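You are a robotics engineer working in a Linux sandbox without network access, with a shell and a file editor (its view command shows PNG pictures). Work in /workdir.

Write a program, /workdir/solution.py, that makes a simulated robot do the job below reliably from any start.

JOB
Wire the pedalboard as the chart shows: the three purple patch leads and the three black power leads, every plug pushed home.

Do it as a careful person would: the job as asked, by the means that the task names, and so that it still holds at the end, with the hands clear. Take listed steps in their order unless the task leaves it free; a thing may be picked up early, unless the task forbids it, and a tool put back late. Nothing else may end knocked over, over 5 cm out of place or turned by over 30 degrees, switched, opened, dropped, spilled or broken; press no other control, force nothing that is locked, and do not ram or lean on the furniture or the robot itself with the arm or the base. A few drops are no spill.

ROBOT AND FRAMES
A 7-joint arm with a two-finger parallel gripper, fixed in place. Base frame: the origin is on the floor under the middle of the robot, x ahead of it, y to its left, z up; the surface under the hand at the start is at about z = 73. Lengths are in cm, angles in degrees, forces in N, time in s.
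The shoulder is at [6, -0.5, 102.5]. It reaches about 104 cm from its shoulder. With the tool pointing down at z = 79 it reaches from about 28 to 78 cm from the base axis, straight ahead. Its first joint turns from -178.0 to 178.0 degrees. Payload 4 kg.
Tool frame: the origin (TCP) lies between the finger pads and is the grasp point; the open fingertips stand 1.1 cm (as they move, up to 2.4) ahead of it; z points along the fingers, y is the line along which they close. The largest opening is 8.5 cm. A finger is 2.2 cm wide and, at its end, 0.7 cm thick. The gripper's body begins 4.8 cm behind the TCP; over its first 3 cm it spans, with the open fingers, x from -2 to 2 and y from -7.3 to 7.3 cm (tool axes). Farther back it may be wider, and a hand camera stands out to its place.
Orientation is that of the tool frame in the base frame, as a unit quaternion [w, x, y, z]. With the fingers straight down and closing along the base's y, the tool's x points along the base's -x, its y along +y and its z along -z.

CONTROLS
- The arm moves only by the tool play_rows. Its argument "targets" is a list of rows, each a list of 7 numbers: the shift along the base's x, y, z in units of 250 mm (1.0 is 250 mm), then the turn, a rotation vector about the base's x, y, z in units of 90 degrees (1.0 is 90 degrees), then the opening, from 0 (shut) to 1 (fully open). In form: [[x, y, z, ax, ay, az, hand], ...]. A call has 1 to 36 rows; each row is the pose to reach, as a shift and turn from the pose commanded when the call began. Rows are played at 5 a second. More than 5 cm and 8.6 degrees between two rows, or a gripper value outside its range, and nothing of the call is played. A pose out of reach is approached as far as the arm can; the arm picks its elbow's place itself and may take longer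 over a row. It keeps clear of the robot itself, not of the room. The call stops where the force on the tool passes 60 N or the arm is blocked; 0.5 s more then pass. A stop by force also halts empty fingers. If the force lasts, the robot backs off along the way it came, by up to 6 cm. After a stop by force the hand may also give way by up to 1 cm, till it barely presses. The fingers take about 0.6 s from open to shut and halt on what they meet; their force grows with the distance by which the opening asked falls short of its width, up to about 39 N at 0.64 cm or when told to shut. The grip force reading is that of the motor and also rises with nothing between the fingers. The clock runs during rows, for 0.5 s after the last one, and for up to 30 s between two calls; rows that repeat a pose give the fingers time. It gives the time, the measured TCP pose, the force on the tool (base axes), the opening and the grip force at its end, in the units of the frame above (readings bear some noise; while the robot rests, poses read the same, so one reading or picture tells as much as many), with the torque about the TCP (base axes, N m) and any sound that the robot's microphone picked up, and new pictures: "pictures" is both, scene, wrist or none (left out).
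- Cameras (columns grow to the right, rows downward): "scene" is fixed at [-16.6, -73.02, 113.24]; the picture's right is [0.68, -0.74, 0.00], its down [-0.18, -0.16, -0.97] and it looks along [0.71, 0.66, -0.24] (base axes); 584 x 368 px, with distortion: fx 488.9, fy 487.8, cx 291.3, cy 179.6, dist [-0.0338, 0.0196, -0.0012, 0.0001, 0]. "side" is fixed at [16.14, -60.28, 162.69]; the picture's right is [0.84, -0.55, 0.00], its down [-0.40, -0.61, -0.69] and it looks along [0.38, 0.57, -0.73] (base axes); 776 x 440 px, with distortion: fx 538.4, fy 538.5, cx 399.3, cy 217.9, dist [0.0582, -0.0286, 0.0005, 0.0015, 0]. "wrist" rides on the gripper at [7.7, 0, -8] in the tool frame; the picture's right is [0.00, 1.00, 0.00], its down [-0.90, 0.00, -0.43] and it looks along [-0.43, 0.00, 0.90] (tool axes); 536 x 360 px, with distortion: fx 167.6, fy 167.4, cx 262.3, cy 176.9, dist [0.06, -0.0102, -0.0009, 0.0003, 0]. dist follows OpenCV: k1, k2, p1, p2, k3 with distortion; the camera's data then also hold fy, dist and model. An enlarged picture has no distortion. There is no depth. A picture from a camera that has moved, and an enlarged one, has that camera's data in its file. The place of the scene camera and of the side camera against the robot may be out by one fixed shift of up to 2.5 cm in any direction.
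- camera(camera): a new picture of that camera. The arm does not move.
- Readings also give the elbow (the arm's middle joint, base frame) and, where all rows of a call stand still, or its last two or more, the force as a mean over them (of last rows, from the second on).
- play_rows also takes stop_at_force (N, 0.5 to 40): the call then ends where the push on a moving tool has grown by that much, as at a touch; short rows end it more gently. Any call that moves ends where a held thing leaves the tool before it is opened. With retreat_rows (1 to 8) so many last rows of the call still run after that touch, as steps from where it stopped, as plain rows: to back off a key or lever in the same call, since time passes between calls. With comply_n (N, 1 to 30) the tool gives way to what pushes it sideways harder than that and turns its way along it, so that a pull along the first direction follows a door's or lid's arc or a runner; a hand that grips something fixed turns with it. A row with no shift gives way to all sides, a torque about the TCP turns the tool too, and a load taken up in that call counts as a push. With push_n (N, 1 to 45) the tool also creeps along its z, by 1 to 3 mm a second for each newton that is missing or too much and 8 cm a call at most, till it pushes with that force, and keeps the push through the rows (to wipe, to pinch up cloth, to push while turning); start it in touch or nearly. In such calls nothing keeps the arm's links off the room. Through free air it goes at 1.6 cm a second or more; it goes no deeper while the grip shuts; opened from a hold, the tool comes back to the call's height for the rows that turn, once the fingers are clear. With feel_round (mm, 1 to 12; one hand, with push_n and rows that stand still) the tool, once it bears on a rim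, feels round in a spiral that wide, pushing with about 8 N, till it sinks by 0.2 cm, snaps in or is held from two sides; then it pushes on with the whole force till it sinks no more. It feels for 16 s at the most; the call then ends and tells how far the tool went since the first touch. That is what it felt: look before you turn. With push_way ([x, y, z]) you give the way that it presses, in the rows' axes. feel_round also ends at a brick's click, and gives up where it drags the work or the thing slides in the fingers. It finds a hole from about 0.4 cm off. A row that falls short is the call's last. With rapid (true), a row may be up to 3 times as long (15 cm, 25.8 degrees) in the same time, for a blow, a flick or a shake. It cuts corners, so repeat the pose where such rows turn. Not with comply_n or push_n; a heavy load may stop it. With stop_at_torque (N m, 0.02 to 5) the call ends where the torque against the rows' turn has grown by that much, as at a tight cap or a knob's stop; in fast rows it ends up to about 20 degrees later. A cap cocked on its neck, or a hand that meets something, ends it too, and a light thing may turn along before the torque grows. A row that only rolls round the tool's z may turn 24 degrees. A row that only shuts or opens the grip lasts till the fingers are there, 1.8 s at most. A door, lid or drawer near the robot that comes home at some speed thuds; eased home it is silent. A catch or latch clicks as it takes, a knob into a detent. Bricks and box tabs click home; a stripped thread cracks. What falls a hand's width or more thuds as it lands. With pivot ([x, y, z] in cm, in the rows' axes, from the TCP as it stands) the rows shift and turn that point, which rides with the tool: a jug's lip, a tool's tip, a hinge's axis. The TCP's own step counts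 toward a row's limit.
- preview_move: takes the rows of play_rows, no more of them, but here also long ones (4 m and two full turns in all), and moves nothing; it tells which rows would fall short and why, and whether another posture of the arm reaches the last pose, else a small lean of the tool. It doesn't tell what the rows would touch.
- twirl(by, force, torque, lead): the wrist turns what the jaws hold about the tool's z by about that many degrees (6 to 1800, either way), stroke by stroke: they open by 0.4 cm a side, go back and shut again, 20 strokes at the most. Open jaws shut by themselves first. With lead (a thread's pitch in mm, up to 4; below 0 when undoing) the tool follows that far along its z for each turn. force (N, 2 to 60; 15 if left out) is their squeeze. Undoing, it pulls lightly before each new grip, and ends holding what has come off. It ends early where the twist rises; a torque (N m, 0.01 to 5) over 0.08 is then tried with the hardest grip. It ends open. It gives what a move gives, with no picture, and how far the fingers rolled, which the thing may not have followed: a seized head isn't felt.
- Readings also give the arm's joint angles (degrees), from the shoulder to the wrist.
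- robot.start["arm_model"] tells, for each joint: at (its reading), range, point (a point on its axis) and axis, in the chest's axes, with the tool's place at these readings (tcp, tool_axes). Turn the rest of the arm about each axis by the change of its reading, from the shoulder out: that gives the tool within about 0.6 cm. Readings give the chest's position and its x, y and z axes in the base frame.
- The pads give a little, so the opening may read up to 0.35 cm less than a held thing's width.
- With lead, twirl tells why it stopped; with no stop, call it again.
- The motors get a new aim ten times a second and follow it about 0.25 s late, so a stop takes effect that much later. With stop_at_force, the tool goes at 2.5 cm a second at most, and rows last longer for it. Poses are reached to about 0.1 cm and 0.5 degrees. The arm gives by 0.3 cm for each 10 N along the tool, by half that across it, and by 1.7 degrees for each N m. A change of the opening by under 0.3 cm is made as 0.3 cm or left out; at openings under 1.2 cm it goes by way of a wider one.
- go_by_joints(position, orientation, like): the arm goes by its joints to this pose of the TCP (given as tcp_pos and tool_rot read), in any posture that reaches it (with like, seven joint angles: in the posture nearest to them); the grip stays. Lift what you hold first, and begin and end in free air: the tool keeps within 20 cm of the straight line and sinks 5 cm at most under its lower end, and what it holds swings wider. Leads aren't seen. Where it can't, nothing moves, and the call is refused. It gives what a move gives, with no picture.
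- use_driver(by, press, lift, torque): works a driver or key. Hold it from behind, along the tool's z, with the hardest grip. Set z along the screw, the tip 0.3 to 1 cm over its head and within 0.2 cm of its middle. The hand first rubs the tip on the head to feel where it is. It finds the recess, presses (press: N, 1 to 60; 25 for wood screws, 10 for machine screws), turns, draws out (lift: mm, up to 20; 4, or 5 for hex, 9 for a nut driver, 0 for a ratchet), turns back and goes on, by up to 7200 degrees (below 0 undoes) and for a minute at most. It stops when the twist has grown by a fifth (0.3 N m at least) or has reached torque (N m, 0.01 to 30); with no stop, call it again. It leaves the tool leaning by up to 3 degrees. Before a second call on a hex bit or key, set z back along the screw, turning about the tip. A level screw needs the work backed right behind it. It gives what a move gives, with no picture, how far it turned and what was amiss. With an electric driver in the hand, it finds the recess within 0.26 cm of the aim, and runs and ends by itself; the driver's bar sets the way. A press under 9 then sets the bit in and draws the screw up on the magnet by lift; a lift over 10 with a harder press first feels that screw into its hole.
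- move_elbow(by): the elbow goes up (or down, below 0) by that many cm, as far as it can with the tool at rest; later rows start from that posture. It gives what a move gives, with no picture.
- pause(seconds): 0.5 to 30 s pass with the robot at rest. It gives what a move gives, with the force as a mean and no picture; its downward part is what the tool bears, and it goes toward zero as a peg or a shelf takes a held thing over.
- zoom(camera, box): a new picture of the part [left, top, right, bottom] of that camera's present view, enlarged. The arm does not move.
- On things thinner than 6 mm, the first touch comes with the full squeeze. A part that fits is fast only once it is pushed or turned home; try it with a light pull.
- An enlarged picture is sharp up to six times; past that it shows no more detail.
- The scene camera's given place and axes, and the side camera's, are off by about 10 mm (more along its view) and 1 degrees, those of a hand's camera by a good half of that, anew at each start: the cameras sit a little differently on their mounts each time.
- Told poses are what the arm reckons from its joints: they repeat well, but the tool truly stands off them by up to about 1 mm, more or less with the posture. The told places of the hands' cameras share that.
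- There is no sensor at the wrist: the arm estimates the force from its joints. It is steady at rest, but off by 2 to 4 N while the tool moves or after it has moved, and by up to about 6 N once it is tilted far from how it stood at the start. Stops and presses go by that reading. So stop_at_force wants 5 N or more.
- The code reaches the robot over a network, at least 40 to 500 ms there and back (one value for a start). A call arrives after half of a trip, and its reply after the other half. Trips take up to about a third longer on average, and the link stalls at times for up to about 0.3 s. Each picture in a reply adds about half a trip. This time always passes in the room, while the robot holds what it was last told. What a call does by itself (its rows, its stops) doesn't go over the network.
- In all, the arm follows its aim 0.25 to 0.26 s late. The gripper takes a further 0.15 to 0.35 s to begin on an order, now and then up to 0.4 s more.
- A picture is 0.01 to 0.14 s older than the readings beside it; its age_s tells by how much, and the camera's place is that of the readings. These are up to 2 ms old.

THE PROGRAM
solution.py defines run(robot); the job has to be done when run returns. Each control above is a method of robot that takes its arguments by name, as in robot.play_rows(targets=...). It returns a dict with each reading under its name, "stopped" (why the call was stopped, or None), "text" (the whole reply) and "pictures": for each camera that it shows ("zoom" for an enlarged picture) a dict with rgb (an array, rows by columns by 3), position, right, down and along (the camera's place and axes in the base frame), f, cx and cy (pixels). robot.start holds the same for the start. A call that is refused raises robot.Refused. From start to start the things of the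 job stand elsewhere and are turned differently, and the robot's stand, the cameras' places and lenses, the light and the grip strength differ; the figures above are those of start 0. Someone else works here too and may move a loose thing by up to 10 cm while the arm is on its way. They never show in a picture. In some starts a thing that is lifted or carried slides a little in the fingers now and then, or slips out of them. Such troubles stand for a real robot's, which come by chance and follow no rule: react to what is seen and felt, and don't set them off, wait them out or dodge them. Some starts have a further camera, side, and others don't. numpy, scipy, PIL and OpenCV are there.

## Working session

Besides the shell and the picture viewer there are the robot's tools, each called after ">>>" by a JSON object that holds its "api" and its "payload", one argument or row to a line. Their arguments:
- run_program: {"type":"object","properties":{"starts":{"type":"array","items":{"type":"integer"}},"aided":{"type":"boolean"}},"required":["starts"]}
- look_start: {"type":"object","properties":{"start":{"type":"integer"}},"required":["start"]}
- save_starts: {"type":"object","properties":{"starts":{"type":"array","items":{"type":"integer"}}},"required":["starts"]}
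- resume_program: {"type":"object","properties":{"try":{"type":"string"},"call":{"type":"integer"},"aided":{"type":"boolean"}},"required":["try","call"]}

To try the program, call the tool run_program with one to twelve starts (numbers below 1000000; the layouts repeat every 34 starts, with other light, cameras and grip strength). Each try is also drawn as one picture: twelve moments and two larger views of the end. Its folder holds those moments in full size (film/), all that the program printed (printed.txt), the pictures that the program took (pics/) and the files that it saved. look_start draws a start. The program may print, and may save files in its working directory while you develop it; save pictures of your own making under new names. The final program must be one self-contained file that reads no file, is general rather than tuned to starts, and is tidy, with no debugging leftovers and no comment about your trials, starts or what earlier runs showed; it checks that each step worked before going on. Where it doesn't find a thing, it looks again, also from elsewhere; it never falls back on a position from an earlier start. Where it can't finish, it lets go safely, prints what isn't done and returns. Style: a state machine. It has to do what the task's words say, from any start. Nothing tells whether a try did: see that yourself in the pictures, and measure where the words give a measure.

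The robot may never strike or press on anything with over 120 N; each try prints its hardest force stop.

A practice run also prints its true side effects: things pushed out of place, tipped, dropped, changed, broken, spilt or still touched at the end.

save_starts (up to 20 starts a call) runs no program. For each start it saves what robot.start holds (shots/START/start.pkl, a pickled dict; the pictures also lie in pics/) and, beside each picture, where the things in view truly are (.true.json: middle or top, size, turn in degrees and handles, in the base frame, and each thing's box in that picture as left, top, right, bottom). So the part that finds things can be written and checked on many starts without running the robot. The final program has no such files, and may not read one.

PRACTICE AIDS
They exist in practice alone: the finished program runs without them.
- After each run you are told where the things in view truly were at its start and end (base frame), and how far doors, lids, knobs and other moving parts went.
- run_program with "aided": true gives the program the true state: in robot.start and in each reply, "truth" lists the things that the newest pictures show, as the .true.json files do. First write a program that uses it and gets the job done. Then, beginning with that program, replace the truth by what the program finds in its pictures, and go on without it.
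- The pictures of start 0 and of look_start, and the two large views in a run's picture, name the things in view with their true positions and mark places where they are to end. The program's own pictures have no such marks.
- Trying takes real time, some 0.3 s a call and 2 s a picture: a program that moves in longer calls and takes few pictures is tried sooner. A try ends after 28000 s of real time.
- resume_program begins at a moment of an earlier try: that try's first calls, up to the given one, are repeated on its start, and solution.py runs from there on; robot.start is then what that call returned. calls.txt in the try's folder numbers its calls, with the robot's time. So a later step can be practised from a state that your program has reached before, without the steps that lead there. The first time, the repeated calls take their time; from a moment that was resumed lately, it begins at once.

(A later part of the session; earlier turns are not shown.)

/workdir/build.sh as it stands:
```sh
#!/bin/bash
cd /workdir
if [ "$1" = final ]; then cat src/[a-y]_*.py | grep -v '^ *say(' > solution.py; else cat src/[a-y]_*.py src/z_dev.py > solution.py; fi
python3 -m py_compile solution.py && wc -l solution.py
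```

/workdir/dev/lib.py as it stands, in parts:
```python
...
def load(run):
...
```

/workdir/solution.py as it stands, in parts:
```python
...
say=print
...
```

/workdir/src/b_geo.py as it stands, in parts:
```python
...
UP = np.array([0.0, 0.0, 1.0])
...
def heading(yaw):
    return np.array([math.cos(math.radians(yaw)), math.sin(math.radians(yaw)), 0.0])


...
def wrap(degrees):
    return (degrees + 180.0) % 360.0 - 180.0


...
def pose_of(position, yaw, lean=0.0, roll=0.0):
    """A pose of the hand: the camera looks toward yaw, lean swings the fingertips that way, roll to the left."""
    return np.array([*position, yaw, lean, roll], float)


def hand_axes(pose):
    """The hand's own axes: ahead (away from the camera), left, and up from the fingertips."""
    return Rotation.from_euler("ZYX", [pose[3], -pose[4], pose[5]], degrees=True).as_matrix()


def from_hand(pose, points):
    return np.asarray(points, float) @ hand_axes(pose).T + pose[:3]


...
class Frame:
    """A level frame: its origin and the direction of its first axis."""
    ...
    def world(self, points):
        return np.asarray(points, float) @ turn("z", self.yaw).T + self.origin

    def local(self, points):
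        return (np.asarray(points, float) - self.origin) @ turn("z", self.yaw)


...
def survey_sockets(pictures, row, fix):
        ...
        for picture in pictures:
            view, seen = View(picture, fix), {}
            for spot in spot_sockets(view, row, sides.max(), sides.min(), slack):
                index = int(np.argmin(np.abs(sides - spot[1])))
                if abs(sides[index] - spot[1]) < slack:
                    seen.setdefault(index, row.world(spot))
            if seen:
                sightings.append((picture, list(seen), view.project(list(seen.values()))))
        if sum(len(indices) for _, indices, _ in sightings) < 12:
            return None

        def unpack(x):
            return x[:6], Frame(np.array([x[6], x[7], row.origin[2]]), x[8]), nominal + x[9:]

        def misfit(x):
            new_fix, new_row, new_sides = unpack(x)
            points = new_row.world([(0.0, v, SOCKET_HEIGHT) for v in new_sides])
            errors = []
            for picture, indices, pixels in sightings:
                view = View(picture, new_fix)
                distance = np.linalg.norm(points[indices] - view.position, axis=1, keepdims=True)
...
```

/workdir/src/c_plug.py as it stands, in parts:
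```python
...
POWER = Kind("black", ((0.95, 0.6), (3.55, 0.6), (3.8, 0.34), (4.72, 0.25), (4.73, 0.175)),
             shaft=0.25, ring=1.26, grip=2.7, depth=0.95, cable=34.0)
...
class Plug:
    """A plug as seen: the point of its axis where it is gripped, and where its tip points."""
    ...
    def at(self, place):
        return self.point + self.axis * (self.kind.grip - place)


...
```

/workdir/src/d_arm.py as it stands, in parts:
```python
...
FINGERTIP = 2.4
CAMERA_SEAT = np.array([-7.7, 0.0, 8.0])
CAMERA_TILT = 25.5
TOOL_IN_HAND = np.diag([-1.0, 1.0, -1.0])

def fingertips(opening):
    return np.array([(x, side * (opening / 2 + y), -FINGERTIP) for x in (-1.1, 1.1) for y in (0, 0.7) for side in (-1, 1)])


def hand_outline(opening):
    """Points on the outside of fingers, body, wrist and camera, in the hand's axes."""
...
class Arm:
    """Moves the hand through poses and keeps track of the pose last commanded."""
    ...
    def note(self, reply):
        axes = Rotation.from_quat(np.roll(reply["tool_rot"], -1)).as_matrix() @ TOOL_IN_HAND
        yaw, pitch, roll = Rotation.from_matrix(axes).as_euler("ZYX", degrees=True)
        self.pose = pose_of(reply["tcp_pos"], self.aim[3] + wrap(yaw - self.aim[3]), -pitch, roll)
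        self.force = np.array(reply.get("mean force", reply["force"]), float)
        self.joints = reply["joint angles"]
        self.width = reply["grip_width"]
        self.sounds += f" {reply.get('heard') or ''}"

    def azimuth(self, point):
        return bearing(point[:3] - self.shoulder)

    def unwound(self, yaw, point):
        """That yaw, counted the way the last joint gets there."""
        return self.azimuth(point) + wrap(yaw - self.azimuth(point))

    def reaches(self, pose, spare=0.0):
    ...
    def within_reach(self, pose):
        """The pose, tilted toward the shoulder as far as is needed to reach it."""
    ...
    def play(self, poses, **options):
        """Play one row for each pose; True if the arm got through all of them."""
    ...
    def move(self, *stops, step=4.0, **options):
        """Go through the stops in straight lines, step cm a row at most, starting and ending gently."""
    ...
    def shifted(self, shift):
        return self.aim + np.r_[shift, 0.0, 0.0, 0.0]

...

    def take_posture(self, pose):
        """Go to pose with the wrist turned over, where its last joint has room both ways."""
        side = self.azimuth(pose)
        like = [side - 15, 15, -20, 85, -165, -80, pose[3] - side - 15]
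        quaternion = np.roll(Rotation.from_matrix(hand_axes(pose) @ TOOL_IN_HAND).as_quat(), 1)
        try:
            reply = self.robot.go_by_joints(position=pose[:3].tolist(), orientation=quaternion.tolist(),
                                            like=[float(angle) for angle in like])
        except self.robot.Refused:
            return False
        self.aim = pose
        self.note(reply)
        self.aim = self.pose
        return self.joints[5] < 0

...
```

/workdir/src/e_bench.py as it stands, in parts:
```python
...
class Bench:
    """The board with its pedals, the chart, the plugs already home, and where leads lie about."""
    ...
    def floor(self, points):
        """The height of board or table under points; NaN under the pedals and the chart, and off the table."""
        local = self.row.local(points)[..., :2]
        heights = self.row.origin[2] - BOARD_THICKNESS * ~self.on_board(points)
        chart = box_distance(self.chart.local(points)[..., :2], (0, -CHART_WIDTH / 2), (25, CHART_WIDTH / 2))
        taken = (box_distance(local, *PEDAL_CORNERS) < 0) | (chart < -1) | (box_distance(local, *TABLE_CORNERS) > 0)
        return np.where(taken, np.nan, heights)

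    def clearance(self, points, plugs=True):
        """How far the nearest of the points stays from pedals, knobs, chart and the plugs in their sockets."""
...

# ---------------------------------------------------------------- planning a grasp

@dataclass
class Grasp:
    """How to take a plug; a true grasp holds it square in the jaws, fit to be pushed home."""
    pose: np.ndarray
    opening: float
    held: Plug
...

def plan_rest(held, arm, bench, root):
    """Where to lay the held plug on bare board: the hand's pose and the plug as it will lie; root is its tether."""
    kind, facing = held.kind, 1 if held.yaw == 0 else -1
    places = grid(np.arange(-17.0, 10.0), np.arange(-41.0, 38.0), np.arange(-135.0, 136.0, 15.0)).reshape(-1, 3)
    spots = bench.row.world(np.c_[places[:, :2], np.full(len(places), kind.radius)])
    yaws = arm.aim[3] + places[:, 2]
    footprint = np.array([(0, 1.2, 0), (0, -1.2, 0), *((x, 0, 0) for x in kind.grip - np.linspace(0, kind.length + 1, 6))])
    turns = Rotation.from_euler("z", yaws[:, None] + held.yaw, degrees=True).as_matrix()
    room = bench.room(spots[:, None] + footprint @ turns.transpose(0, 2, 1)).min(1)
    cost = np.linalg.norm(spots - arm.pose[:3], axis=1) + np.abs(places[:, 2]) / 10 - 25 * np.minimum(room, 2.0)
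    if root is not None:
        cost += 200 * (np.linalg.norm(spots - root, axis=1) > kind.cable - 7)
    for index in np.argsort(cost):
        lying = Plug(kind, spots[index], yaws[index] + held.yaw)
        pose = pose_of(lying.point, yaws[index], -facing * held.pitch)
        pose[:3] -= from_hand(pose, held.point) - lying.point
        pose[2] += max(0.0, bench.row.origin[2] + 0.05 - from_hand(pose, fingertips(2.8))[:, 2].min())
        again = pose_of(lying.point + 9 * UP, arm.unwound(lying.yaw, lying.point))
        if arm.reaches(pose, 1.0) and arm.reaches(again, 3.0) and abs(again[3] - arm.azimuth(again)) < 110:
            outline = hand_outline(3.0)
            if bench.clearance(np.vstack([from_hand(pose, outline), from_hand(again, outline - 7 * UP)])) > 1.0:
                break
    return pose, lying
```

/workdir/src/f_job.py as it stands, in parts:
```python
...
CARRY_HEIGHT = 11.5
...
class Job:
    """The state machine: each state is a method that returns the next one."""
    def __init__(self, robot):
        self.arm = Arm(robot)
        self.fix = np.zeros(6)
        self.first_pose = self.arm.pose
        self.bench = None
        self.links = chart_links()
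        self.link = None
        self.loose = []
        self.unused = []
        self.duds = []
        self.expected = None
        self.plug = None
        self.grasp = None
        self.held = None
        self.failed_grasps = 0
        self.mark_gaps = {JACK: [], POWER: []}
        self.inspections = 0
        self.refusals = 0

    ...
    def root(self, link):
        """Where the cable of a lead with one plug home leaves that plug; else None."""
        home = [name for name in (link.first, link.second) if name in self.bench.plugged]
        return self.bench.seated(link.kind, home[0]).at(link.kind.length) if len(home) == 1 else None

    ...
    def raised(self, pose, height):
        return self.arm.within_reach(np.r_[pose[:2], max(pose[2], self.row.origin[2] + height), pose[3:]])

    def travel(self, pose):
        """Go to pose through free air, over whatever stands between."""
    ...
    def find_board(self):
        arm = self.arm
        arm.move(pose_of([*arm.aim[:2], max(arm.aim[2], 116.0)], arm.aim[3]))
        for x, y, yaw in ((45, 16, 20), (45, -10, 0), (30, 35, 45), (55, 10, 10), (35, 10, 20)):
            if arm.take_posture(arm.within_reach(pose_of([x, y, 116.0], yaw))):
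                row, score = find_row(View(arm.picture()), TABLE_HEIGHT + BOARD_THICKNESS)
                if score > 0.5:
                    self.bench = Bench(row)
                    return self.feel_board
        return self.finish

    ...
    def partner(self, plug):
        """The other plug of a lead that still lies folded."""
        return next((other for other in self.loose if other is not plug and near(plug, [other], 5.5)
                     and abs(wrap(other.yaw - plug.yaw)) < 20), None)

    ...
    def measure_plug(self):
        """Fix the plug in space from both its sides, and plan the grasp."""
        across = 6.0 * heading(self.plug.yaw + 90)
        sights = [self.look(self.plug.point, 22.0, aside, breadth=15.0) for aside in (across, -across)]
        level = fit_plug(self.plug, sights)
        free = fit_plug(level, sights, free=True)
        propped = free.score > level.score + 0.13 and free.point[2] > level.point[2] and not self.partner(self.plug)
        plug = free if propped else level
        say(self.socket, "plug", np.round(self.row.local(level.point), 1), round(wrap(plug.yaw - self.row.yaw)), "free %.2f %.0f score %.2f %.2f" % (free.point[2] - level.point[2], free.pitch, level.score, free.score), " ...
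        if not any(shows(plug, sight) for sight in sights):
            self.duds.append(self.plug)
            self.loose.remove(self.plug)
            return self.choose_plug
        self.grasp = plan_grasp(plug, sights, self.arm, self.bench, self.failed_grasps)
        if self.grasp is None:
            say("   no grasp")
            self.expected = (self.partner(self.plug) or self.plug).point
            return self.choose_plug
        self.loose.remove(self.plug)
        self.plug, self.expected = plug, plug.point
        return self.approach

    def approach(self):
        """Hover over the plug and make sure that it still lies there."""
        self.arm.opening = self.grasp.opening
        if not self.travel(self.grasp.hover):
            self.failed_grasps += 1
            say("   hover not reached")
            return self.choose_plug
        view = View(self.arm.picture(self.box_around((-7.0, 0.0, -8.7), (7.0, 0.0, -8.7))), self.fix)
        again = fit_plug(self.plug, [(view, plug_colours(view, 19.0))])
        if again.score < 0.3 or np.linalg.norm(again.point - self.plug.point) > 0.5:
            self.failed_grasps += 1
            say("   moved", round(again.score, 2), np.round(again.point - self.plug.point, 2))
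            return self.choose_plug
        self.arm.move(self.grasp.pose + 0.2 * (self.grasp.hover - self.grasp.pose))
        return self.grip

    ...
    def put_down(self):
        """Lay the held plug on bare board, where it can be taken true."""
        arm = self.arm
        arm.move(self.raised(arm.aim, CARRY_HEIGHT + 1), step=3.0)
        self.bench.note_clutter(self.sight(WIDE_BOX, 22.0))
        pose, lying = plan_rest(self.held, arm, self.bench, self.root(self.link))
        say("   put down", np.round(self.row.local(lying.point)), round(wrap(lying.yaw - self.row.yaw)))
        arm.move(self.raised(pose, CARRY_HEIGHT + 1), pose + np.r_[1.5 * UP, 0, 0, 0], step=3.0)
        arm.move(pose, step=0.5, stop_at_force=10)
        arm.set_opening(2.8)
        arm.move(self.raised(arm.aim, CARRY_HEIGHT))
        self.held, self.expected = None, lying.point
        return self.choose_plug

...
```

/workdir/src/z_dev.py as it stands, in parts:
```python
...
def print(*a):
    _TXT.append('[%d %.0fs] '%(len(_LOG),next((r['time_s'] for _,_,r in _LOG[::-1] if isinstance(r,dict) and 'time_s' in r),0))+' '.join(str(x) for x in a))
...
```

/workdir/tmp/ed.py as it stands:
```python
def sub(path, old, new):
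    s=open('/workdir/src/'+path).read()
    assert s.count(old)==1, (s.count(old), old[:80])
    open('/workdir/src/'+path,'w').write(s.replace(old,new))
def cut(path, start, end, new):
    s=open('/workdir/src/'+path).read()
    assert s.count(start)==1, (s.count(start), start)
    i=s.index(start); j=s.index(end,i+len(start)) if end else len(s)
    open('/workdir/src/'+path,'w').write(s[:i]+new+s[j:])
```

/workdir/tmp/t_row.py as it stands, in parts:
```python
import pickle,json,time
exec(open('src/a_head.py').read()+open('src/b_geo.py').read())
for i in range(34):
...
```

View /workdir/tmp/show.png

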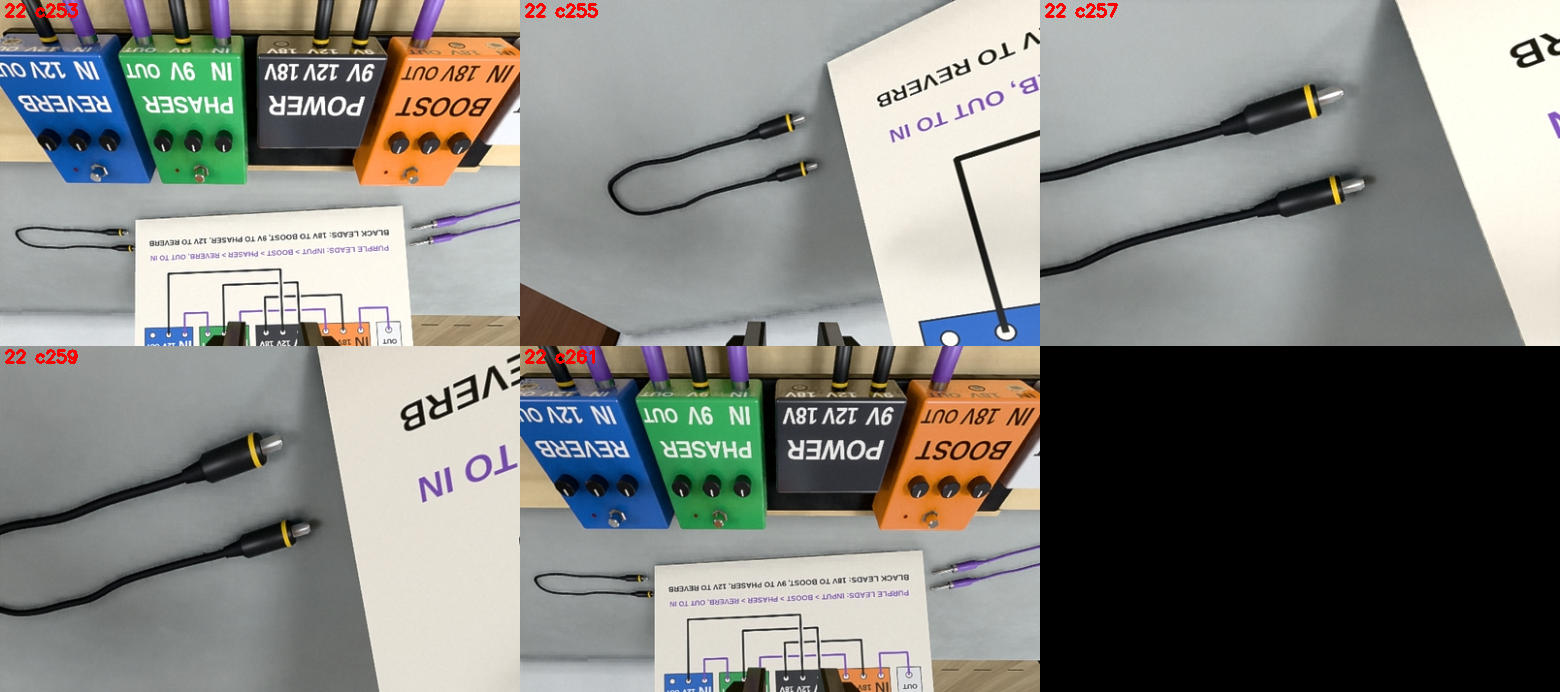

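```bash
cd /workdir && python3 tmp/show.py 4 390 016_start25:349,367,386,395,401,420,439,458,477,485,492,532 && sed -n '/^\[5[89] /,/^\[7[0-9] /p' runs/016_start25/notes.txt | cut -c1-100
```

```text
[58 110s]    in hand 0.17 d-0.09 y0.06 (0.6 1.0) 1.28
[58 110s]    socket [ 0.04 -0.01]
[60 113s]    stop 0.18 9
[61 114s]    MISS
[65 118s]    in hand 0.08 d-0.12 y0.00 (0.8 1.0) 1.28
[65 118s]    socket [-0.02 -0.  ]
[67 121s]    stop 0.17 9
[68 122s]    MISS
[72 126s]    in hand -0.01 d0.00 y0.04 (0.7 1.0) 1.28
```

View /workdir/tmp/show.png

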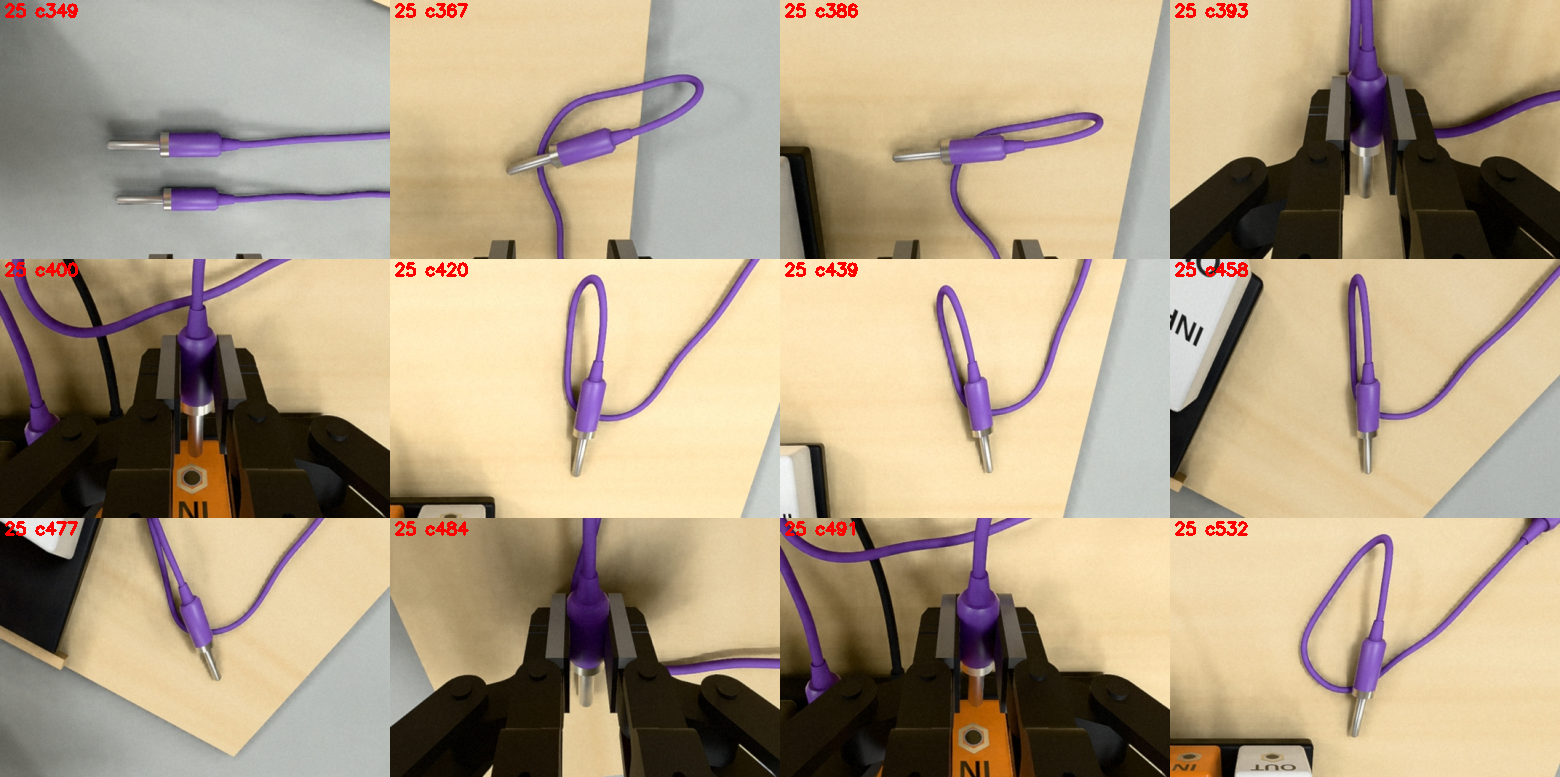

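```bash
cd /workdir && python3 - <<'E'
import sys; sys.path.insert(0,'tmp')
from ed import *
# --- geometry helper
sub('b_geo.py','''def from_hand(pose, points):''','''def pose_with(position, axes, yaw):
    """The pose with those axes, its yaw counted near the given one."""
    angles = Rotation.from_matrix(axes).as_euler("ZYX", degrees=True)
    return pose_of(position, yaw + wrap(angles[0] - yaw), -angles[1], angles[2])


def from_hand(pose, points):''')
sub('b_geo.py','''for _, indices, _ in sightings)



def find_chart''','''for _, indices, _ in sightings)


def find_chart''')
sub('d_arm.py','''        yaw, pitch, roll = Rotation.from_matrix(axes).as_euler("ZYX", degrees=True)
        self.pose = pose_of(reply["tcp_pos"], self.aim[3] + wrap(yaw - self.aim[3]), -pitch, roll)
''','''        self.pose = pose_with(reply["tcp_pos"], axes, self.aim[3])
''')
sub('d_arm.py','''CAMERA_TILT = 25.5
''','')
sub('d_arm.py','''    def take_posture(self, pose):
        """Go to pose with the wrist turned over, where its last joint has room both ways."""
        side = self.azimuth(pose)
        like = [side - 15, 15, -20, 85, -165, -80, pose[3] - side - 15]
''','''    def turn_wrist_over(self):
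        """Swing the hand out till it nearly lines up with the forearm, where turning the wrist over is a short way."""
        if self.joints[5] < 0:
            return
        wrist, axes = from_hand(self.aim, self.hand_length * UP), hand_axes(self.aim)
        side, swing = self.azimuth(wrist), min(self.joints[5] - 24.0, 75.0)
        tilts = [Rotation.from_rotvec(angle * heading(side - 90), degrees=True).as_matrix() @ axes
                 for angle in swing * (1 - np.cos(np.linspace(0, math.pi, 22))) / 2]
        self.play([pose_with(wrist - self.hand_length * tilt[:, 2], tilt, self.aim[3]) for tilt in tilts])
        self.take_posture(pose_of(self.aim[:3], side, swing), bend=24.0)
        self.move(pose_of(wrist - self.hand_length * UP, side))

    def take_posture(self, pose, bend=80.0):
        """Go to pose with the wrist turned over, where its last joint has room both ways."""
        side = self.azimuth(pose)
        like = [side - 15, 15, -20, 85, -165, -bend, pose[3] - side - 15]
''')
sub('f_job.py','''        for x, y, yaw in ((45, 16, 20), (45, -10, 0), (30, 35, 45), (55, 10, 10), (35, 10, 20)):
            if arm.take_posture(arm.within_reach(pose_of([x, y, 116.0], yaw))):
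''','''        arm.turn_wrist_over()
        say("posture", arm.joints, arm.pose.round())
        for x, y, yaw in ((45, 16, 20), (45, -10, 0), (30, 35, 45), (55, 10, 10), (35, 10, 20)):
            lookout = arm.within_reach(pose_of([x, y, 116.0], yaw))
            if arm.joints[5] < 0 and arm.move(lookout) or arm.take_posture(lookout):
                say("posture", arm.joints)
''')
E
./build.sh; cat >> solution.py <<'E'
Job.feel_board=lambda self: None
E
```

```text
1449 solution.py
```

>>> {"api": "run_program", "payload": {
  "starts": [26,12,13,22,28,17]
}}

```text
start 26: the program ran to its end; ended at 22 s after 6 calls; force stops 0; side effects: none; picture: runs/017_start26/film.png
truly, at the start (base frame, cm): purple patch lead middle [66.3, 29.0, 73.3]; purple jack plug middle [68.6, 18.2, 73.6], turned -179.0 degrees; purple jack plug middle [64.4, 18.2, 73.6], turned -179.0 degrees; purple patch lead middle [43.0, 13.5, 74.5]; purple jack plug middle [53.8, 15.6, 74.8], turned -90.0 degrees; purple jack plug middle [53.8, 11.4, 74.8], turned -90.0 degrees; purple patch lead middle [33.0, -0.9, 74.5]; purple jack plug middle [35.1, -11.7, 74.8], turned 180.0 degrees; purple jack plug middle [30.9, -11.7, 74.8], turned -180.0 degrees; black power lead middle [33.0, -39.1, 74.5]; black power plug middle [30.9, -27.9, 74.8], turned 0.0 degrees; black power plug middle [35.1, -27.9, 74.8], turned 0.0 degrees; black power lead middle [63.4, -49.1, 73.3]; black power plug middle [64.1, -37.6, 73.6], turned -17.0 degrees; black power plug middle [68.1, -38.9, 73.6], turned -17.0 degrees; black power lead middle [43.8, -52.5, 74.5]
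truly, at the end (base frame, cm): purple patch lead middle [66.3, 29.0, 73.3]; purple jack plug middle [68.6, 18.2, 73.6], turned -179.0 degrees; purple jack plug middle [64.4, 18.2, 73.6], turned -179.0 degrees; purple patch lead middle [43.0, 13.5, 74.5]; purple jack plug middle [53.8, 15.6, 74.8], turned -90.0 degrees; purple jack plug middle [53.8, 11.4, 74.8], turned -90.0 degrees; purple patch lead middle [33.0, -0.9, 74.5]; purple jack plug middle [35.1, -11.7, 74.8], turned 180.0 degrees; purple jack plug middle [30.9, -11.7, 74.8], turned -180.0 degrees; black power lead middle [33.0, -39.1, 74.5]; black power plug middle [30.9, -27.9, 74.8], turned 0.0 degrees; black power plug middle [35.1, -27.9, 74.8], turned 0.0 degrees; black power lead middle [63.4, -49.1, 73.3]; black power plug middle [64.1, -37.6, 73.6], turned -17.0 degrees; black power plug middle [68.1, -38.9, 73.6], turned -17.0 degrees; black power lead middle [43.8, -52.5, 74.5]
[7 22s] Not plugged: PHASER IN, BOOST OUT, POWER 9V, PHASER 9V, POWER 12V, REVERB 12V, PHASER OUT, REVERB IN, POWER 18V, BOOST 18V, BOOST IN, INPUT OUT.

start 12: the program ran to its end; ended at 26 s after 6 calls; force stops 0; side effects: none; picture: runs/017_start12/film.png
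truly, at the start (base frame, cm): purple patch lead middle [69.4, 31.6, 73.3]; purple jack plug middle [69.0, 20.6, 73.6], turned 167.0 degrees; purple jack plug middle [64.9, 21.5, 73.6], turned 167.0 degrees; purple patch lead middle [43.1, 25.4, 74.5]; purple jack plug middle [53.9, 27.6, 74.8], turned -90.0 degrees; purple jack plug middle [53.9, 23.4, 74.8], turned -90.0 degrees; purple patch lead middle [33.1, 10.9, 74.5]; purple jack plug middle [35.2, 0.1, 74.8], turned -180.0 degrees; purple jack plug middle [31.0, 0.1, 74.8], turned -180.0 degrees; black power lead middle [33.2, -27.2, 74.5]; black power plug middle [31.1, -16.0, 74.8], turned 0.0 degrees; black power plug middle [35.3, -16.0, 74.8], turned 0.0 degrees; black power lead middle [65.3, -47.8, 73.3]; black power plug middle [65.9, -36.4, 73.6], turned -14.0 degrees; black power plug middle [69.9, -37.4, 73.6], turned -14.0 degrees; black power lead middle [44.1, -40.6, 74.5]
truly, at the end (base frame, cm): purple patch lead middle [69.4, 31.6, 73.3]; purple jack plug middle [69.0, 20.6, 73.6], turned 167.0 degrees; purple jack plug middle [64.9, 21.5, 73.6], turned 167.0 degrees; purple patch lead middle [43.1, 25.4, 74.5]; purple jack plug middle [53.9, 27.6, 74.8], turned -90.0 degrees; purple jack plug middle [53.9, 23.4, 74.8], turned -90.0 degrees; purple patch lead middle [33.1, 10.9, 74.5]; purple jack plug middle [35.2, 0.1, 74.8], turned -180.0 degrees; purple jack plug middle [31.0, 0.1, 74.8], turned -180.0 degrees; black power lead middle [33.2, -27.2, 74.5]; black power plug middle [31.1, -16.0, 74.8], turned 0.0 degrees; black power plug middle [35.3, -16.0, 74.8], turned 0.0 degrees; black power lead middle [65.3, -47.8, 73.3]; black power plug middle [65.9, -36.4, 73.6], turned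 -14.0 degrees; black power plug middle [69.9, -37.4, 73.6], turned -14.0 degrees; black power lead middle [44.1, -40.6, 74.5]
[7 25s] Not plugged: PHASER IN, BOOST OUT, POWER 9V, PHASER 9V, POWER 12V, REVERB 12V, PHASER OUT, REVERB IN, POWER 18V, BOOST 18V, BOOST IN, INPUT OUT.

start 13: the program ran to its end; ended at 22 s after 6 calls; force stops 0; side effects: none; picture: runs/017_start13/film.png
truly, at the start (base frame, cm): purple patch lead middle [74.1, 42.0, 73.3]; purple jack plug middle [73.1, 31.1, 73.6], turned 163.0 degrees; purple jack plug middle [69.0, 32.3, 73.6], turned 163.0 degrees; purple patch lead middle [42.4, 36.3, 74.5]; purple jack plug middle [53.1, 38.7, 74.8], turned -89.0 degrees; purple jack plug middle [53.2, 34.5, 74.8], turned -89.0 degrees; purple patch lead middle [32.7, 21.6, 74.5]; purple jack plug middle [35.1, 10.9, 74.8], turned -179.0 degrees; purple jack plug middle [30.9, 10.8, 74.8], turned -179.0 degrees; black power lead middle [33.6, -16.5, 74.5]; black power plug middle [31.2, -5.4, 74.8], turned 1.0 degrees; black power plug middle [35.5, -5.3, 74.8], turned 1.0 degrees; black power lead middle [73.7, -36.7, 73.3]; black power plug middle [66.9, -27.6, 73.6], turned 26.0 degrees; black power plug middle [70.7, -25.7, 73.6], turned 26.0 degrees; black power lead middle [44.8, -29.7, 74.5]
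truly, at the end (base frame, cm): purple patch lead middle [74.1, 42.0, 73.3]; purple jack plug middle [73.1, 31.1, 73.6], turned 163.0 degrees; purple jack plug middle [69.0, 32.3, 73.6], turned 163.0 degrees; purple patch lead middle [42.4, 36.3, 74.5]; purple jack plug middle [53.1, 38.7, 74.8], turned -89.0 degrees; purple jack plug middle [53.2, 34.5, 74.8], turned -89.0 degrees; purple patch lead middle [32.7, 21.6, 74.5]; purple jack plug middle [35.1, 10.9, 74.8], turned -179.0 degrees; purple jack plug middle [30.9, 10.8, 74.8], turned -179.0 degrees; black power lead middle [33.6, -16.5, 74.5]; black power plug middle [31.2, -5.4, 74.8], turned 1.0 degrees; black power plug middle [35.5, -5.3, 74.8], turned 1.0 degrees; black power lead middle [73.7, -36.7, 73.3]; black power plug middle [66.9, -27.6, 73.6], turned 26.0 degrees; black power plug middle [70.7, -25.7, 73.6], turned 26.0 degrees; black power lead middle [44.8, -29.7, 74.5]
[7 22s] Not plugged: PHASER IN, BOOST OUT, POWER 9V, PHASER 9V, POWER 12V, REVERB 12V, PHASER OUT, REVERB IN, POWER 18V, BOOST 18V, BOOST IN, INPUT OUT.

start 22: the program ran to its end; ended at 22 s after 6 calls; force stops 0; side effects: none; picture: runs/017_start22/film.png
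truly, at the start (base frame, cm): purple patch lead middle [28.9, 75.2, 73.3]; purple jack plug middle [39.6, 72.6, 73.6], turned -115.0 degrees; purple jack plug middle [37.9, 68.8, 73.6], turned -115.0 degrees; purple patch lead middle [13.1, 53.9, 74.5]; purple jack plug middle [19.3, 63.0, 74.8], turned -45.0 degrees; purple jack plug middle [22.2, 60.0, 74.8], turned -45.0 degrees; purple patch lead middle [16.3, 36.5, 74.5]; purple jack plug middle [25.4, 30.4, 74.8], turned -135.0 degrees; purple jack plug middle [22.4, 27.4, 74.8], turned -135.0 degrees; black power lead middle [43.3, 9.6, 74.5]; black power plug middle [33.9, 16.0, 74.8], turned 45.0 degrees; black power plug middle [36.8, 19.0, 74.8], turned 45.0 degrees; black power lead middle [86.3, 27.0, 73.3]; black power plug middle [76.9, 33.5, 73.6], turned 45.0 degrees; black power plug middle [79.8, 36.5, 73.6], turned 45.0 degrees; black power lead middle [60.4, 7.8, 74.5]
truly, at the end (base frame, cm): purple patch lead middle [28.9, 75.2, 73.3]; purple jack plug middle [39.6, 72.6, 73.6], turned -115.0 degrees; purple jack plug middle [37.9, 68.8, 73.6], turned -115.0 degrees; purple patch lead middle [13.1, 53.9, 74.5]; purple jack plug middle [19.3, 63.0, 74.8], turned -45.0 degrees; purple jack plug middle [22.2, 60.0, 74.8], turned -45.0 degrees; purple patch lead middle [16.3, 36.5, 74.5]; purple jack plug middle [25.4, 30.4, 74.8], turned -135.0 degrees; purple jack plug middle [22.4, 27.4, 74.8], turned -135.0 degrees; black power lead middle [43.3, 9.6, 74.5]; black power plug middle [33.9, 16.0, 74.8], turned 45.0 degrees; black power plug middle [36.8, 19.0, 74.8], turned 45.0 degrees; black power lead middle [86.3, 27.0, 73.3]; black power plug middle [76.9, 33.5, 73.6], turned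 45.0 degrees; black power plug middle [79.8, 36.5, 73.6], turned 45.0 degrees; black power lead middle [60.4, 7.8, 74.5]
[7 22s] Not plugged: PHASER IN, BOOST OUT, POWER 9V, PHASER 9V, POWER 12V, REVERB 12V, PHASER OUT, REVERB IN, POWER 18V, BOOST 18V, BOOST IN, INPUT OUT.

start 28: the program ran to its end; ended at 25 s after 6 calls; force stops 0; side effects: none; picture: runs/017_start28/film.png
truly, at the start (base frame, cm): purple patch lead middle [73.3, 38.8, 73.3]; purple jack plug middle [73.3, 27.8, 73.6], turned 169.0 degrees; purple jack plug middle [69.2, 28.6, 73.6], turned 169.0 degrees; purple patch lead middle [43.6, 26.0, 74.5]; purple jack plug middle [54.4, 28.0, 74.8], turned -91.0 degrees; purple jack plug middle [54.4, 23.8, 74.8], turned -90.0 degrees; purple patch lead middle [33.4, 11.6, 74.5]; purple jack plug middle [35.5, 0.8, 74.8], turned 179.0 degrees; purple jack plug middle [31.3, 0.8, 74.8], turned 180.0 degrees; black power lead middle [33.1, -26.5, 74.5]; black power plug middle [31.1, -15.3, 74.8], turned -1.0 degrees; black power plug middle [35.3, -15.4, 74.8], turned 0.0 degrees; black power lead middle [66.9, -40.8, 73.3]; black power plug middle [63.7, -29.8, 73.6], turned 6.0 degrees; black power plug middle [67.9, -29.4, 73.6], turned 6.0 degrees; black power lead middle [43.8, -40.0, 74.5]
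truly, at the end (base frame, cm): purple patch lead middle [73.3, 38.8, 73.3]; purple jack plug middle [73.3, 27.8, 73.6], turned 169.0 degrees; purple jack plug middle [69.2, 28.6, 73.6], turned 169.0 degrees; purple patch lead middle [43.6, 26.0, 74.5]; purple jack plug middle [54.4, 28.0, 74.8], turned -91.0 degrees; purple jack plug middle [54.4, 23.8, 74.8], turned -90.0 degrees; purple patch lead middle [33.4, 11.6, 74.5]; purple jack plug middle [35.5, 0.8, 74.8], turned 179.0 degrees; purple jack plug middle [31.3, 0.8, 74.8], turned 180.0 degrees; black power lead middle [33.1, -26.5, 74.5]; black power plug middle [31.1, -15.3, 74.8], turned -1.0 degrees; black power plug middle [35.3, -15.4, 74.8], turned 0.0 degrees; black power lead middle [66.9, -40.8, 73.3]; black power plug middle [63.7, -29.8, 73.6], turned 6.0 degrees; black power plug middle [67.9, -29.4, 73.6], turned 6.0 degrees; black power lead middle [43.8, -40.0, 74.5]
[7 25s] Not plugged: PHASER IN, BOOST OUT, POWER 9V, PHASER 9V, POWER 12V, REVERB 12V, PHASER OUT, REVERB IN, POWER 18V, BOOST 18V, BOOST IN, INPUT OUT.

start 17: the program ran to its end; ended at 22 s after 6 calls; force stops 0; side effects: none; picture: runs/017_start17/film.png
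truly, at the start (base frame, cm): purple patch lead middle [67.6, 46.7, 73.3]; purple jack plug middle [69.7, 35.9, 73.6], turned 180.0 degrees; purple jack plug middle [65.5, 35.9, 73.6], turned 180.0 degrees; purple patch lead middle [44.2, 34.1, 74.5]; purple jack plug middle [55.1, 36.1, 74.8], turned -91.0 degrees; purple jack plug middle [55.0, 31.9, 74.8], turned -91.0 degrees; purple patch lead middle [34.0, 19.8, 74.5]; purple jack plug middle [36.0, 9.0, 74.8], turned 179.0 degrees; purple jack plug middle [31.8, 9.0, 74.8], turned 179.0 degrees; black power lead middle [33.6, -18.3, 74.5]; black power plug middle [31.6, -7.1, 74.8], turned -1.0 degrees; black power plug middle [35.8, -7.2, 74.8], turned -1.0 degrees; black power lead middle [66.2, -33.0, 73.3]; black power plug middle [69.6, -22.2, 73.6], turned -28.0 degrees; black power plug middle [73.3, -24.1, 73.6], turned -28.0 degrees; black power lead middle [44.3, -31.9, 74.5]
truly, at the end (base frame, cm): purple patch lead middle [67.6, 46.7, 73.3]; purple jack plug middle [69.7, 35.9, 73.6], turned 180.0 degrees; purple jack plug middle [65.5, 35.9, 73.6], turned 180.0 degrees; purple patch lead middle [44.2, 34.1, 74.5]; purple jack plug middle [55.1, 36.1, 74.8], turned -91.0 degrees; purple jack plug middle [55.0, 31.9, 74.8], turned -91.0 degrees; purple patch lead middle [34.0, 19.8, 74.5]; purple jack plug middle [36.0, 9.0, 74.8], turned 179.0 degrees; purple jack plug middle [31.8, 9.0, 74.8], turned 179.0 degrees; black power lead middle [33.6, -18.3, 74.5]; black power plug middle [31.6, -7.1, 74.8], turned -1.0 degrees; black power plug middle [35.8, -7.2, 74.8], turned -1.0 degrees; black power lead middle [66.2, -33.0, 73.3]; black power plug middle [69.6, -22.2, 73.6], turned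 -28.0 degrees; black power plug middle [73.3, -24.1, 73.6], turned -28.0 degrees; black power lead middle [44.3, -31.9, 74.5]
[7 22s] Not plugged: PHASER IN, BOOST OUT, POWER 9V, PHASER 9V, POWER 12V, REVERB 12V, PHASER OUT, REVERB IN, POWER 18V, BOOST 18V, BOOST IN, INPUT OUT.
```

```bash
cd /workdir && for d in runs/017_*; do echo $d; grep -v "Not plugged" $d/notes.txt | cut -c1-260; done
```

```text
runs/017_start12
[5 23s] posture [-37.8, 17.3, -49.2, 70.9, -167.1, -97.2, -12.4] [ 46.  -3. 116.  -4.   0.   0.]
[6 25s] posture [-10.6, 22.8, -55.1, 66.3, -161.0, -100.0, -18.9]
runs/017_start13
[5 18s] posture [-78.5, 21.4, -56.5, 68.2, -162.0, -99.1, -16.3] [ 36. -28. 116. -43.  -0.   0.]
[6 22s] posture [-15.9, 26.9, -68.2, 66.4, -154.7, -101.8, -24.6]
runs/017_start17
[5 20s] posture [20.7, 32.4, -34.8, 45.9, -161.3, -105.8, -10.8] [ 48.  29. 116.  35.  -0.  -0.]
[6 22s] posture [-0.2, 17.7, -33.8, 67.3, -170.2, -97.5, -11.0]
runs/017_start22
[5 19s] posture [31.3, 19.9, -46.5, 67.3, -165.5, -98.3, -12.9] [ 26.  37. 116.  61.  -0.   0.]
[6 22s] posture [2.6, 17.5, -29.8, 67.1, -171.2, -97.6, -10.3]
runs/017_start26
[5 21s] posture [-9.2, 15.1, -35.6, 70.7, -170.7, -96.8, -8.9] [ 45.  11. 116.  15.   0.  -0.]
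[6 22s] posture [-2.2, 18.7, -37.6, 67.0, -168.7, -97.9, -12.3]
runs/017_start28
[5 23s] posture [-31.3, 17.7, -50.6, 71.0, -166.1, -97.4, -13.4] [ 46.   2. 116.   3.  -0.  -0.]
[6 25s] posture [-11.0, 22.3, -54.8, 66.8, -161.6, -99.4, -18.5]
```

```bash
cd /workdir && python3 - <<'E'
import sys; sys.path.insert(0,'tmp')
from ed import *
sub('f_job.py','''        say("posture", arm.joints, arm.pose.round())
''','')
sub('f_job.py','''                say("posture", arm.joints)
''','')
sub('e_bench.py','''def plan_rest(held''','''def plan_rake(plug, arm, bench):
    """The hover, start and end of a stroke in which the fingertips draw a far plug toward the robot, or None."""
    kind, outline = plug.kind, hand_outline(RAKE_OPENING)
    away = min((plug.yaw - 90, plug.yaw + 90), key=lambda yaw: abs(wrap(yaw - arm.azimuth(plug.point))))
    for shift, skew, lean in itertools.product((-0.2, 0.6), (0, 15, -15), range(0, 41, 4)):
        yaw, slant = arm.unwound(away + skew, plug.point), math.radians(lean)
        corner = plug.at(kind.grip + shift) + heading(yaw) * (kind.radius * (1 + math.sin(slant)) + 0.4) / math.cos(slant)
        corner[2] = bench.floor(corner) + 0.2
        start = pose_of(corner, yaw, lean)
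        start[:3] = from_hand(start, [1.1, 0.0, FINGERTIP])
        stroke = [np.r_[from_hand(start, 7 * UP), start[3:]], start, start - np.r_[RAKE_LENGTH * heading(yaw), 0, 0, 0]]
        swept = np.vstack([from_hand(pose, outline) for end in stroke[::2] for pose in np.linspace(start, end, 5)])
        level = bench.floor(corner - (RAKE_LENGTH + 3) * heading(yaw)) <= bench.floor(corner)
        if level and all(arm.reaches(pose, 0.5) for pose in stroke) and bench.clearance(swept) > 0.25:
            return stroke
    return None


def plan_rest(held''')
sub('e_bench.py','''# ---------------------------------------------------------------- planning a grasp

''','''# ---------------------------------------------------------------- planning a grasp

RAKE_OPENING = 1.2
RAKE_LENGTH = 7.0


''')
cut('e_bench.py','''    return pose, lying
''',None,'''    return pose, lying


def plan_run_up(pose, lying, arm, bench, root):
    """From where to lower a plug to its rest, moving tip first so that its cable trails and does not loop under it."""
    for back in (11.0, 6.0, 0.0):
        shift = 9.0 * UP - back * lying.axis
        start = pose + np.r_[shift, 0, 0, 0]
        swept = [from_hand(step, hand_outline(3.0)) for step in np.linspace(start, pose, 6)]
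        swept.append(np.linspace(shift, 0 * shift, 6) + lying.at(lying.kind.length))
        slack = root is None or np.linalg.norm(lying.point + shift - root) < lying.kind.cable - 4
        if slack and arm.reaches(start, 1.0) and bench.clearance(np.vstack(swept)) > 1.0:
            break
    return start


''')
cut('f_job.py','''        pose, lying = plan_rest(''','''        arm.move(pose, step=0.5, stop_at_force=10)''','''        pose, lying = plan_rest(self.held, arm, self.bench, self.root(self.link))
        start = plan_run_up(pose, lying, arm, self.bench, self.root(self.link))
        say("   put down", np.round(self.row.local(lying.point)), round(wrap(lying.yaw - self.row.yaw)), "back %.0f" % np.linalg.norm((start - pose)[:2]))
        arm.move(self.raised(start, CARRY_HEIGHT + 1), start, pose + np.r_[1.5 * UP, 0, 0, 0], step=2.5)
''')
cut('f_job.py','''        if self.grasp is None:
''','''    def approach(self):''','''        awkward = self.grasp is None or self.failed_grasps > 1 and not self.grasp.true
        self.stroke = plan_rake(plug, self.arm, self.bench) if awkward else None
        if self.grasp is None and self.stroke is None:
            say("   no grasp")
            self.expected = (self.partner(self.plug) or self.plug).point
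            return self.choose_plug
        self.loose.remove(self.plug)
        self.plug, self.expected = plug, plug.point
        return self.approach if self.stroke is None else self.rake

    def rake(self):
        """Draw a plug that the jaws cannot take where it lies nearer with the fingertips."""
        arm, (hover, start, end) = self.arm, self.stroke
        say("   rake", np.round(start[3:] - [self.plug.yaw, 0, 0]), np.round(self.row.local(end[:3])))
        arm.opening = RAKE_OPENING
        if self.travel(hover):
            if arm.move(start, step=0.5, stop_at_force=12):
                arm.move(end, step=0.5, stop_at_force=15)
                self.expected, self.failed_grasps = self.plug.point + (arm.pose - start)[:3], 0
            arm.move(arm.shifted((hover - start)[:3] * [-0.2, -0.2, 1.3]))
        return self.choose_plug

''')
sub('f_job.py','''        self.grasp = None
        self.held = None
''','''        self.grasp = None
        self.stroke = None
        self.held = None
''')
E
./build.sh; cat > tmp/t_rake.py <<'E'
import sys; sys.path.insert(0,'dev')
from lib import *
L,S,P,row=load('016_start22'); b=Bench(row); b.chart=Frame(*S['chart']); a=Arm(type('R',(),dict(start=L[0][2])))
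for uv in ((27.1,-29.9),(31.3,-29.9),(20,-30),(16,-33),(5,-33),(-10,0)):
    plug=Plug(POWER,row.world([*uv,-0.6]),row.yaw+90); plug.point[2]=b.floor(plug.point)+.6; s=plan_rake(plug,a,b)
    print(uv, s and [(row.local(p[:3]),p[3:]) for p in s])
E
python3 tmp/t_rake.py
```

```text
1498 solution.py
(27.1, -29.9) [(array([ 23.82, -30.58,   6.91]), array([59.98, 40.  ,  0.  ])), (array([ 28.17, -29.41,   1.55]), array([59.98, 40.  ,  0.  ])), (array([ 21.41, -31.22,   1.55]), array([59.98, 40.  ,  0.  ]))]
(31.3, -29.9) [(array([ 28.89, -30.35,   7.55]), array([59.98, 32.  ,  0.  ])), (array([ 32.47, -29.39,   1.62]), array([59.98, 32.  ,  0.  ])), (array([ 25.71, -31.2 ,   1.62]), array([59.98, 32.  ,  0.  ]))]
(20, -30) None
(16, -33) None
(5, -33) [(array([  7.1, -32.8,   9.6]), array([44.98,  0.  ,  0.  ])), (array([  7.1, -32.8,   2.6]), array([44.98,  0.  ,  0.  ])), (array([  0.1, -32.8,   2.6]), array([44.98,  0.  ,  0.  ]))]
(-10, 0) [(array([-7.9,  0.2,  9.6]), array([44.98,  0.  ,  0.  ])), (array([-7.9,  0.2,  2.6]), array([44.98,  0.  ,  0.  ])), (array([-14.9,   0.2,   2.6]), array([44.98,  0.  ,  0.  ]))]
```

```bash
cd /workdir && python3 - <<'E'
import sys; sys.path.insert(0,'tmp')
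from ed import *
sub('e_bench.py','itertools.product((-0.2, 0.6), (0, 15, -15), range(0, 41, 4))','itertools.product((-0.2, 0.5, 1.2), (0, 15, -15, 30, -30), range(0, 33, 4))')
E
./build.sh; python3 tmp/t_rake.py
```

```text
1498 solution.py
(27.1, -29.9) [(array([ 25.38, -30.7 ,   7.82]), array([74.98, 28.  ,  0.  ])), (array([ 28.22, -29.05,   1.64]), array([74.98, 28.  ,  0.  ])), (array([ 22.16, -32.55,   1.64]), array([74.98, 28.  ,  0.  ]))]
(31.3, -29.9) [(array([ 28.89, -30.35,   7.55]), array([59.98, 32.  ,  0.  ])), (array([ 32.47, -29.39,   1.62]), array([59.98, 32.  ,  0.  ])), (array([ 25.71, -31.2 ,   1.62]), array([59.98, 32.  ,  0.  ]))]
(20, -30) None
(16, -33) None
(5, -33) [(array([  7.1, -32.8,   9.6]), array([44.98,  0.  ,  0.  ])), (array([  7.1, -32.8,   2.6]), array([44.98,  0.  ,  0.  ])), (array([  0.1, -32.8,   2.6]), array([44.98,  0.  ,  0.  ]))]
(-10, 0) [(array([-7.9,  0.2,  9.6]), array([44.98,  0.  ,  0.  ])), (array([-7.9,  0.2,  2.6]), array([44.98,  0.  ,  0.  ])), (array([-14.9,   0.2,   2.6]), array([44.98,  0.  ,  0.  ]))]
```

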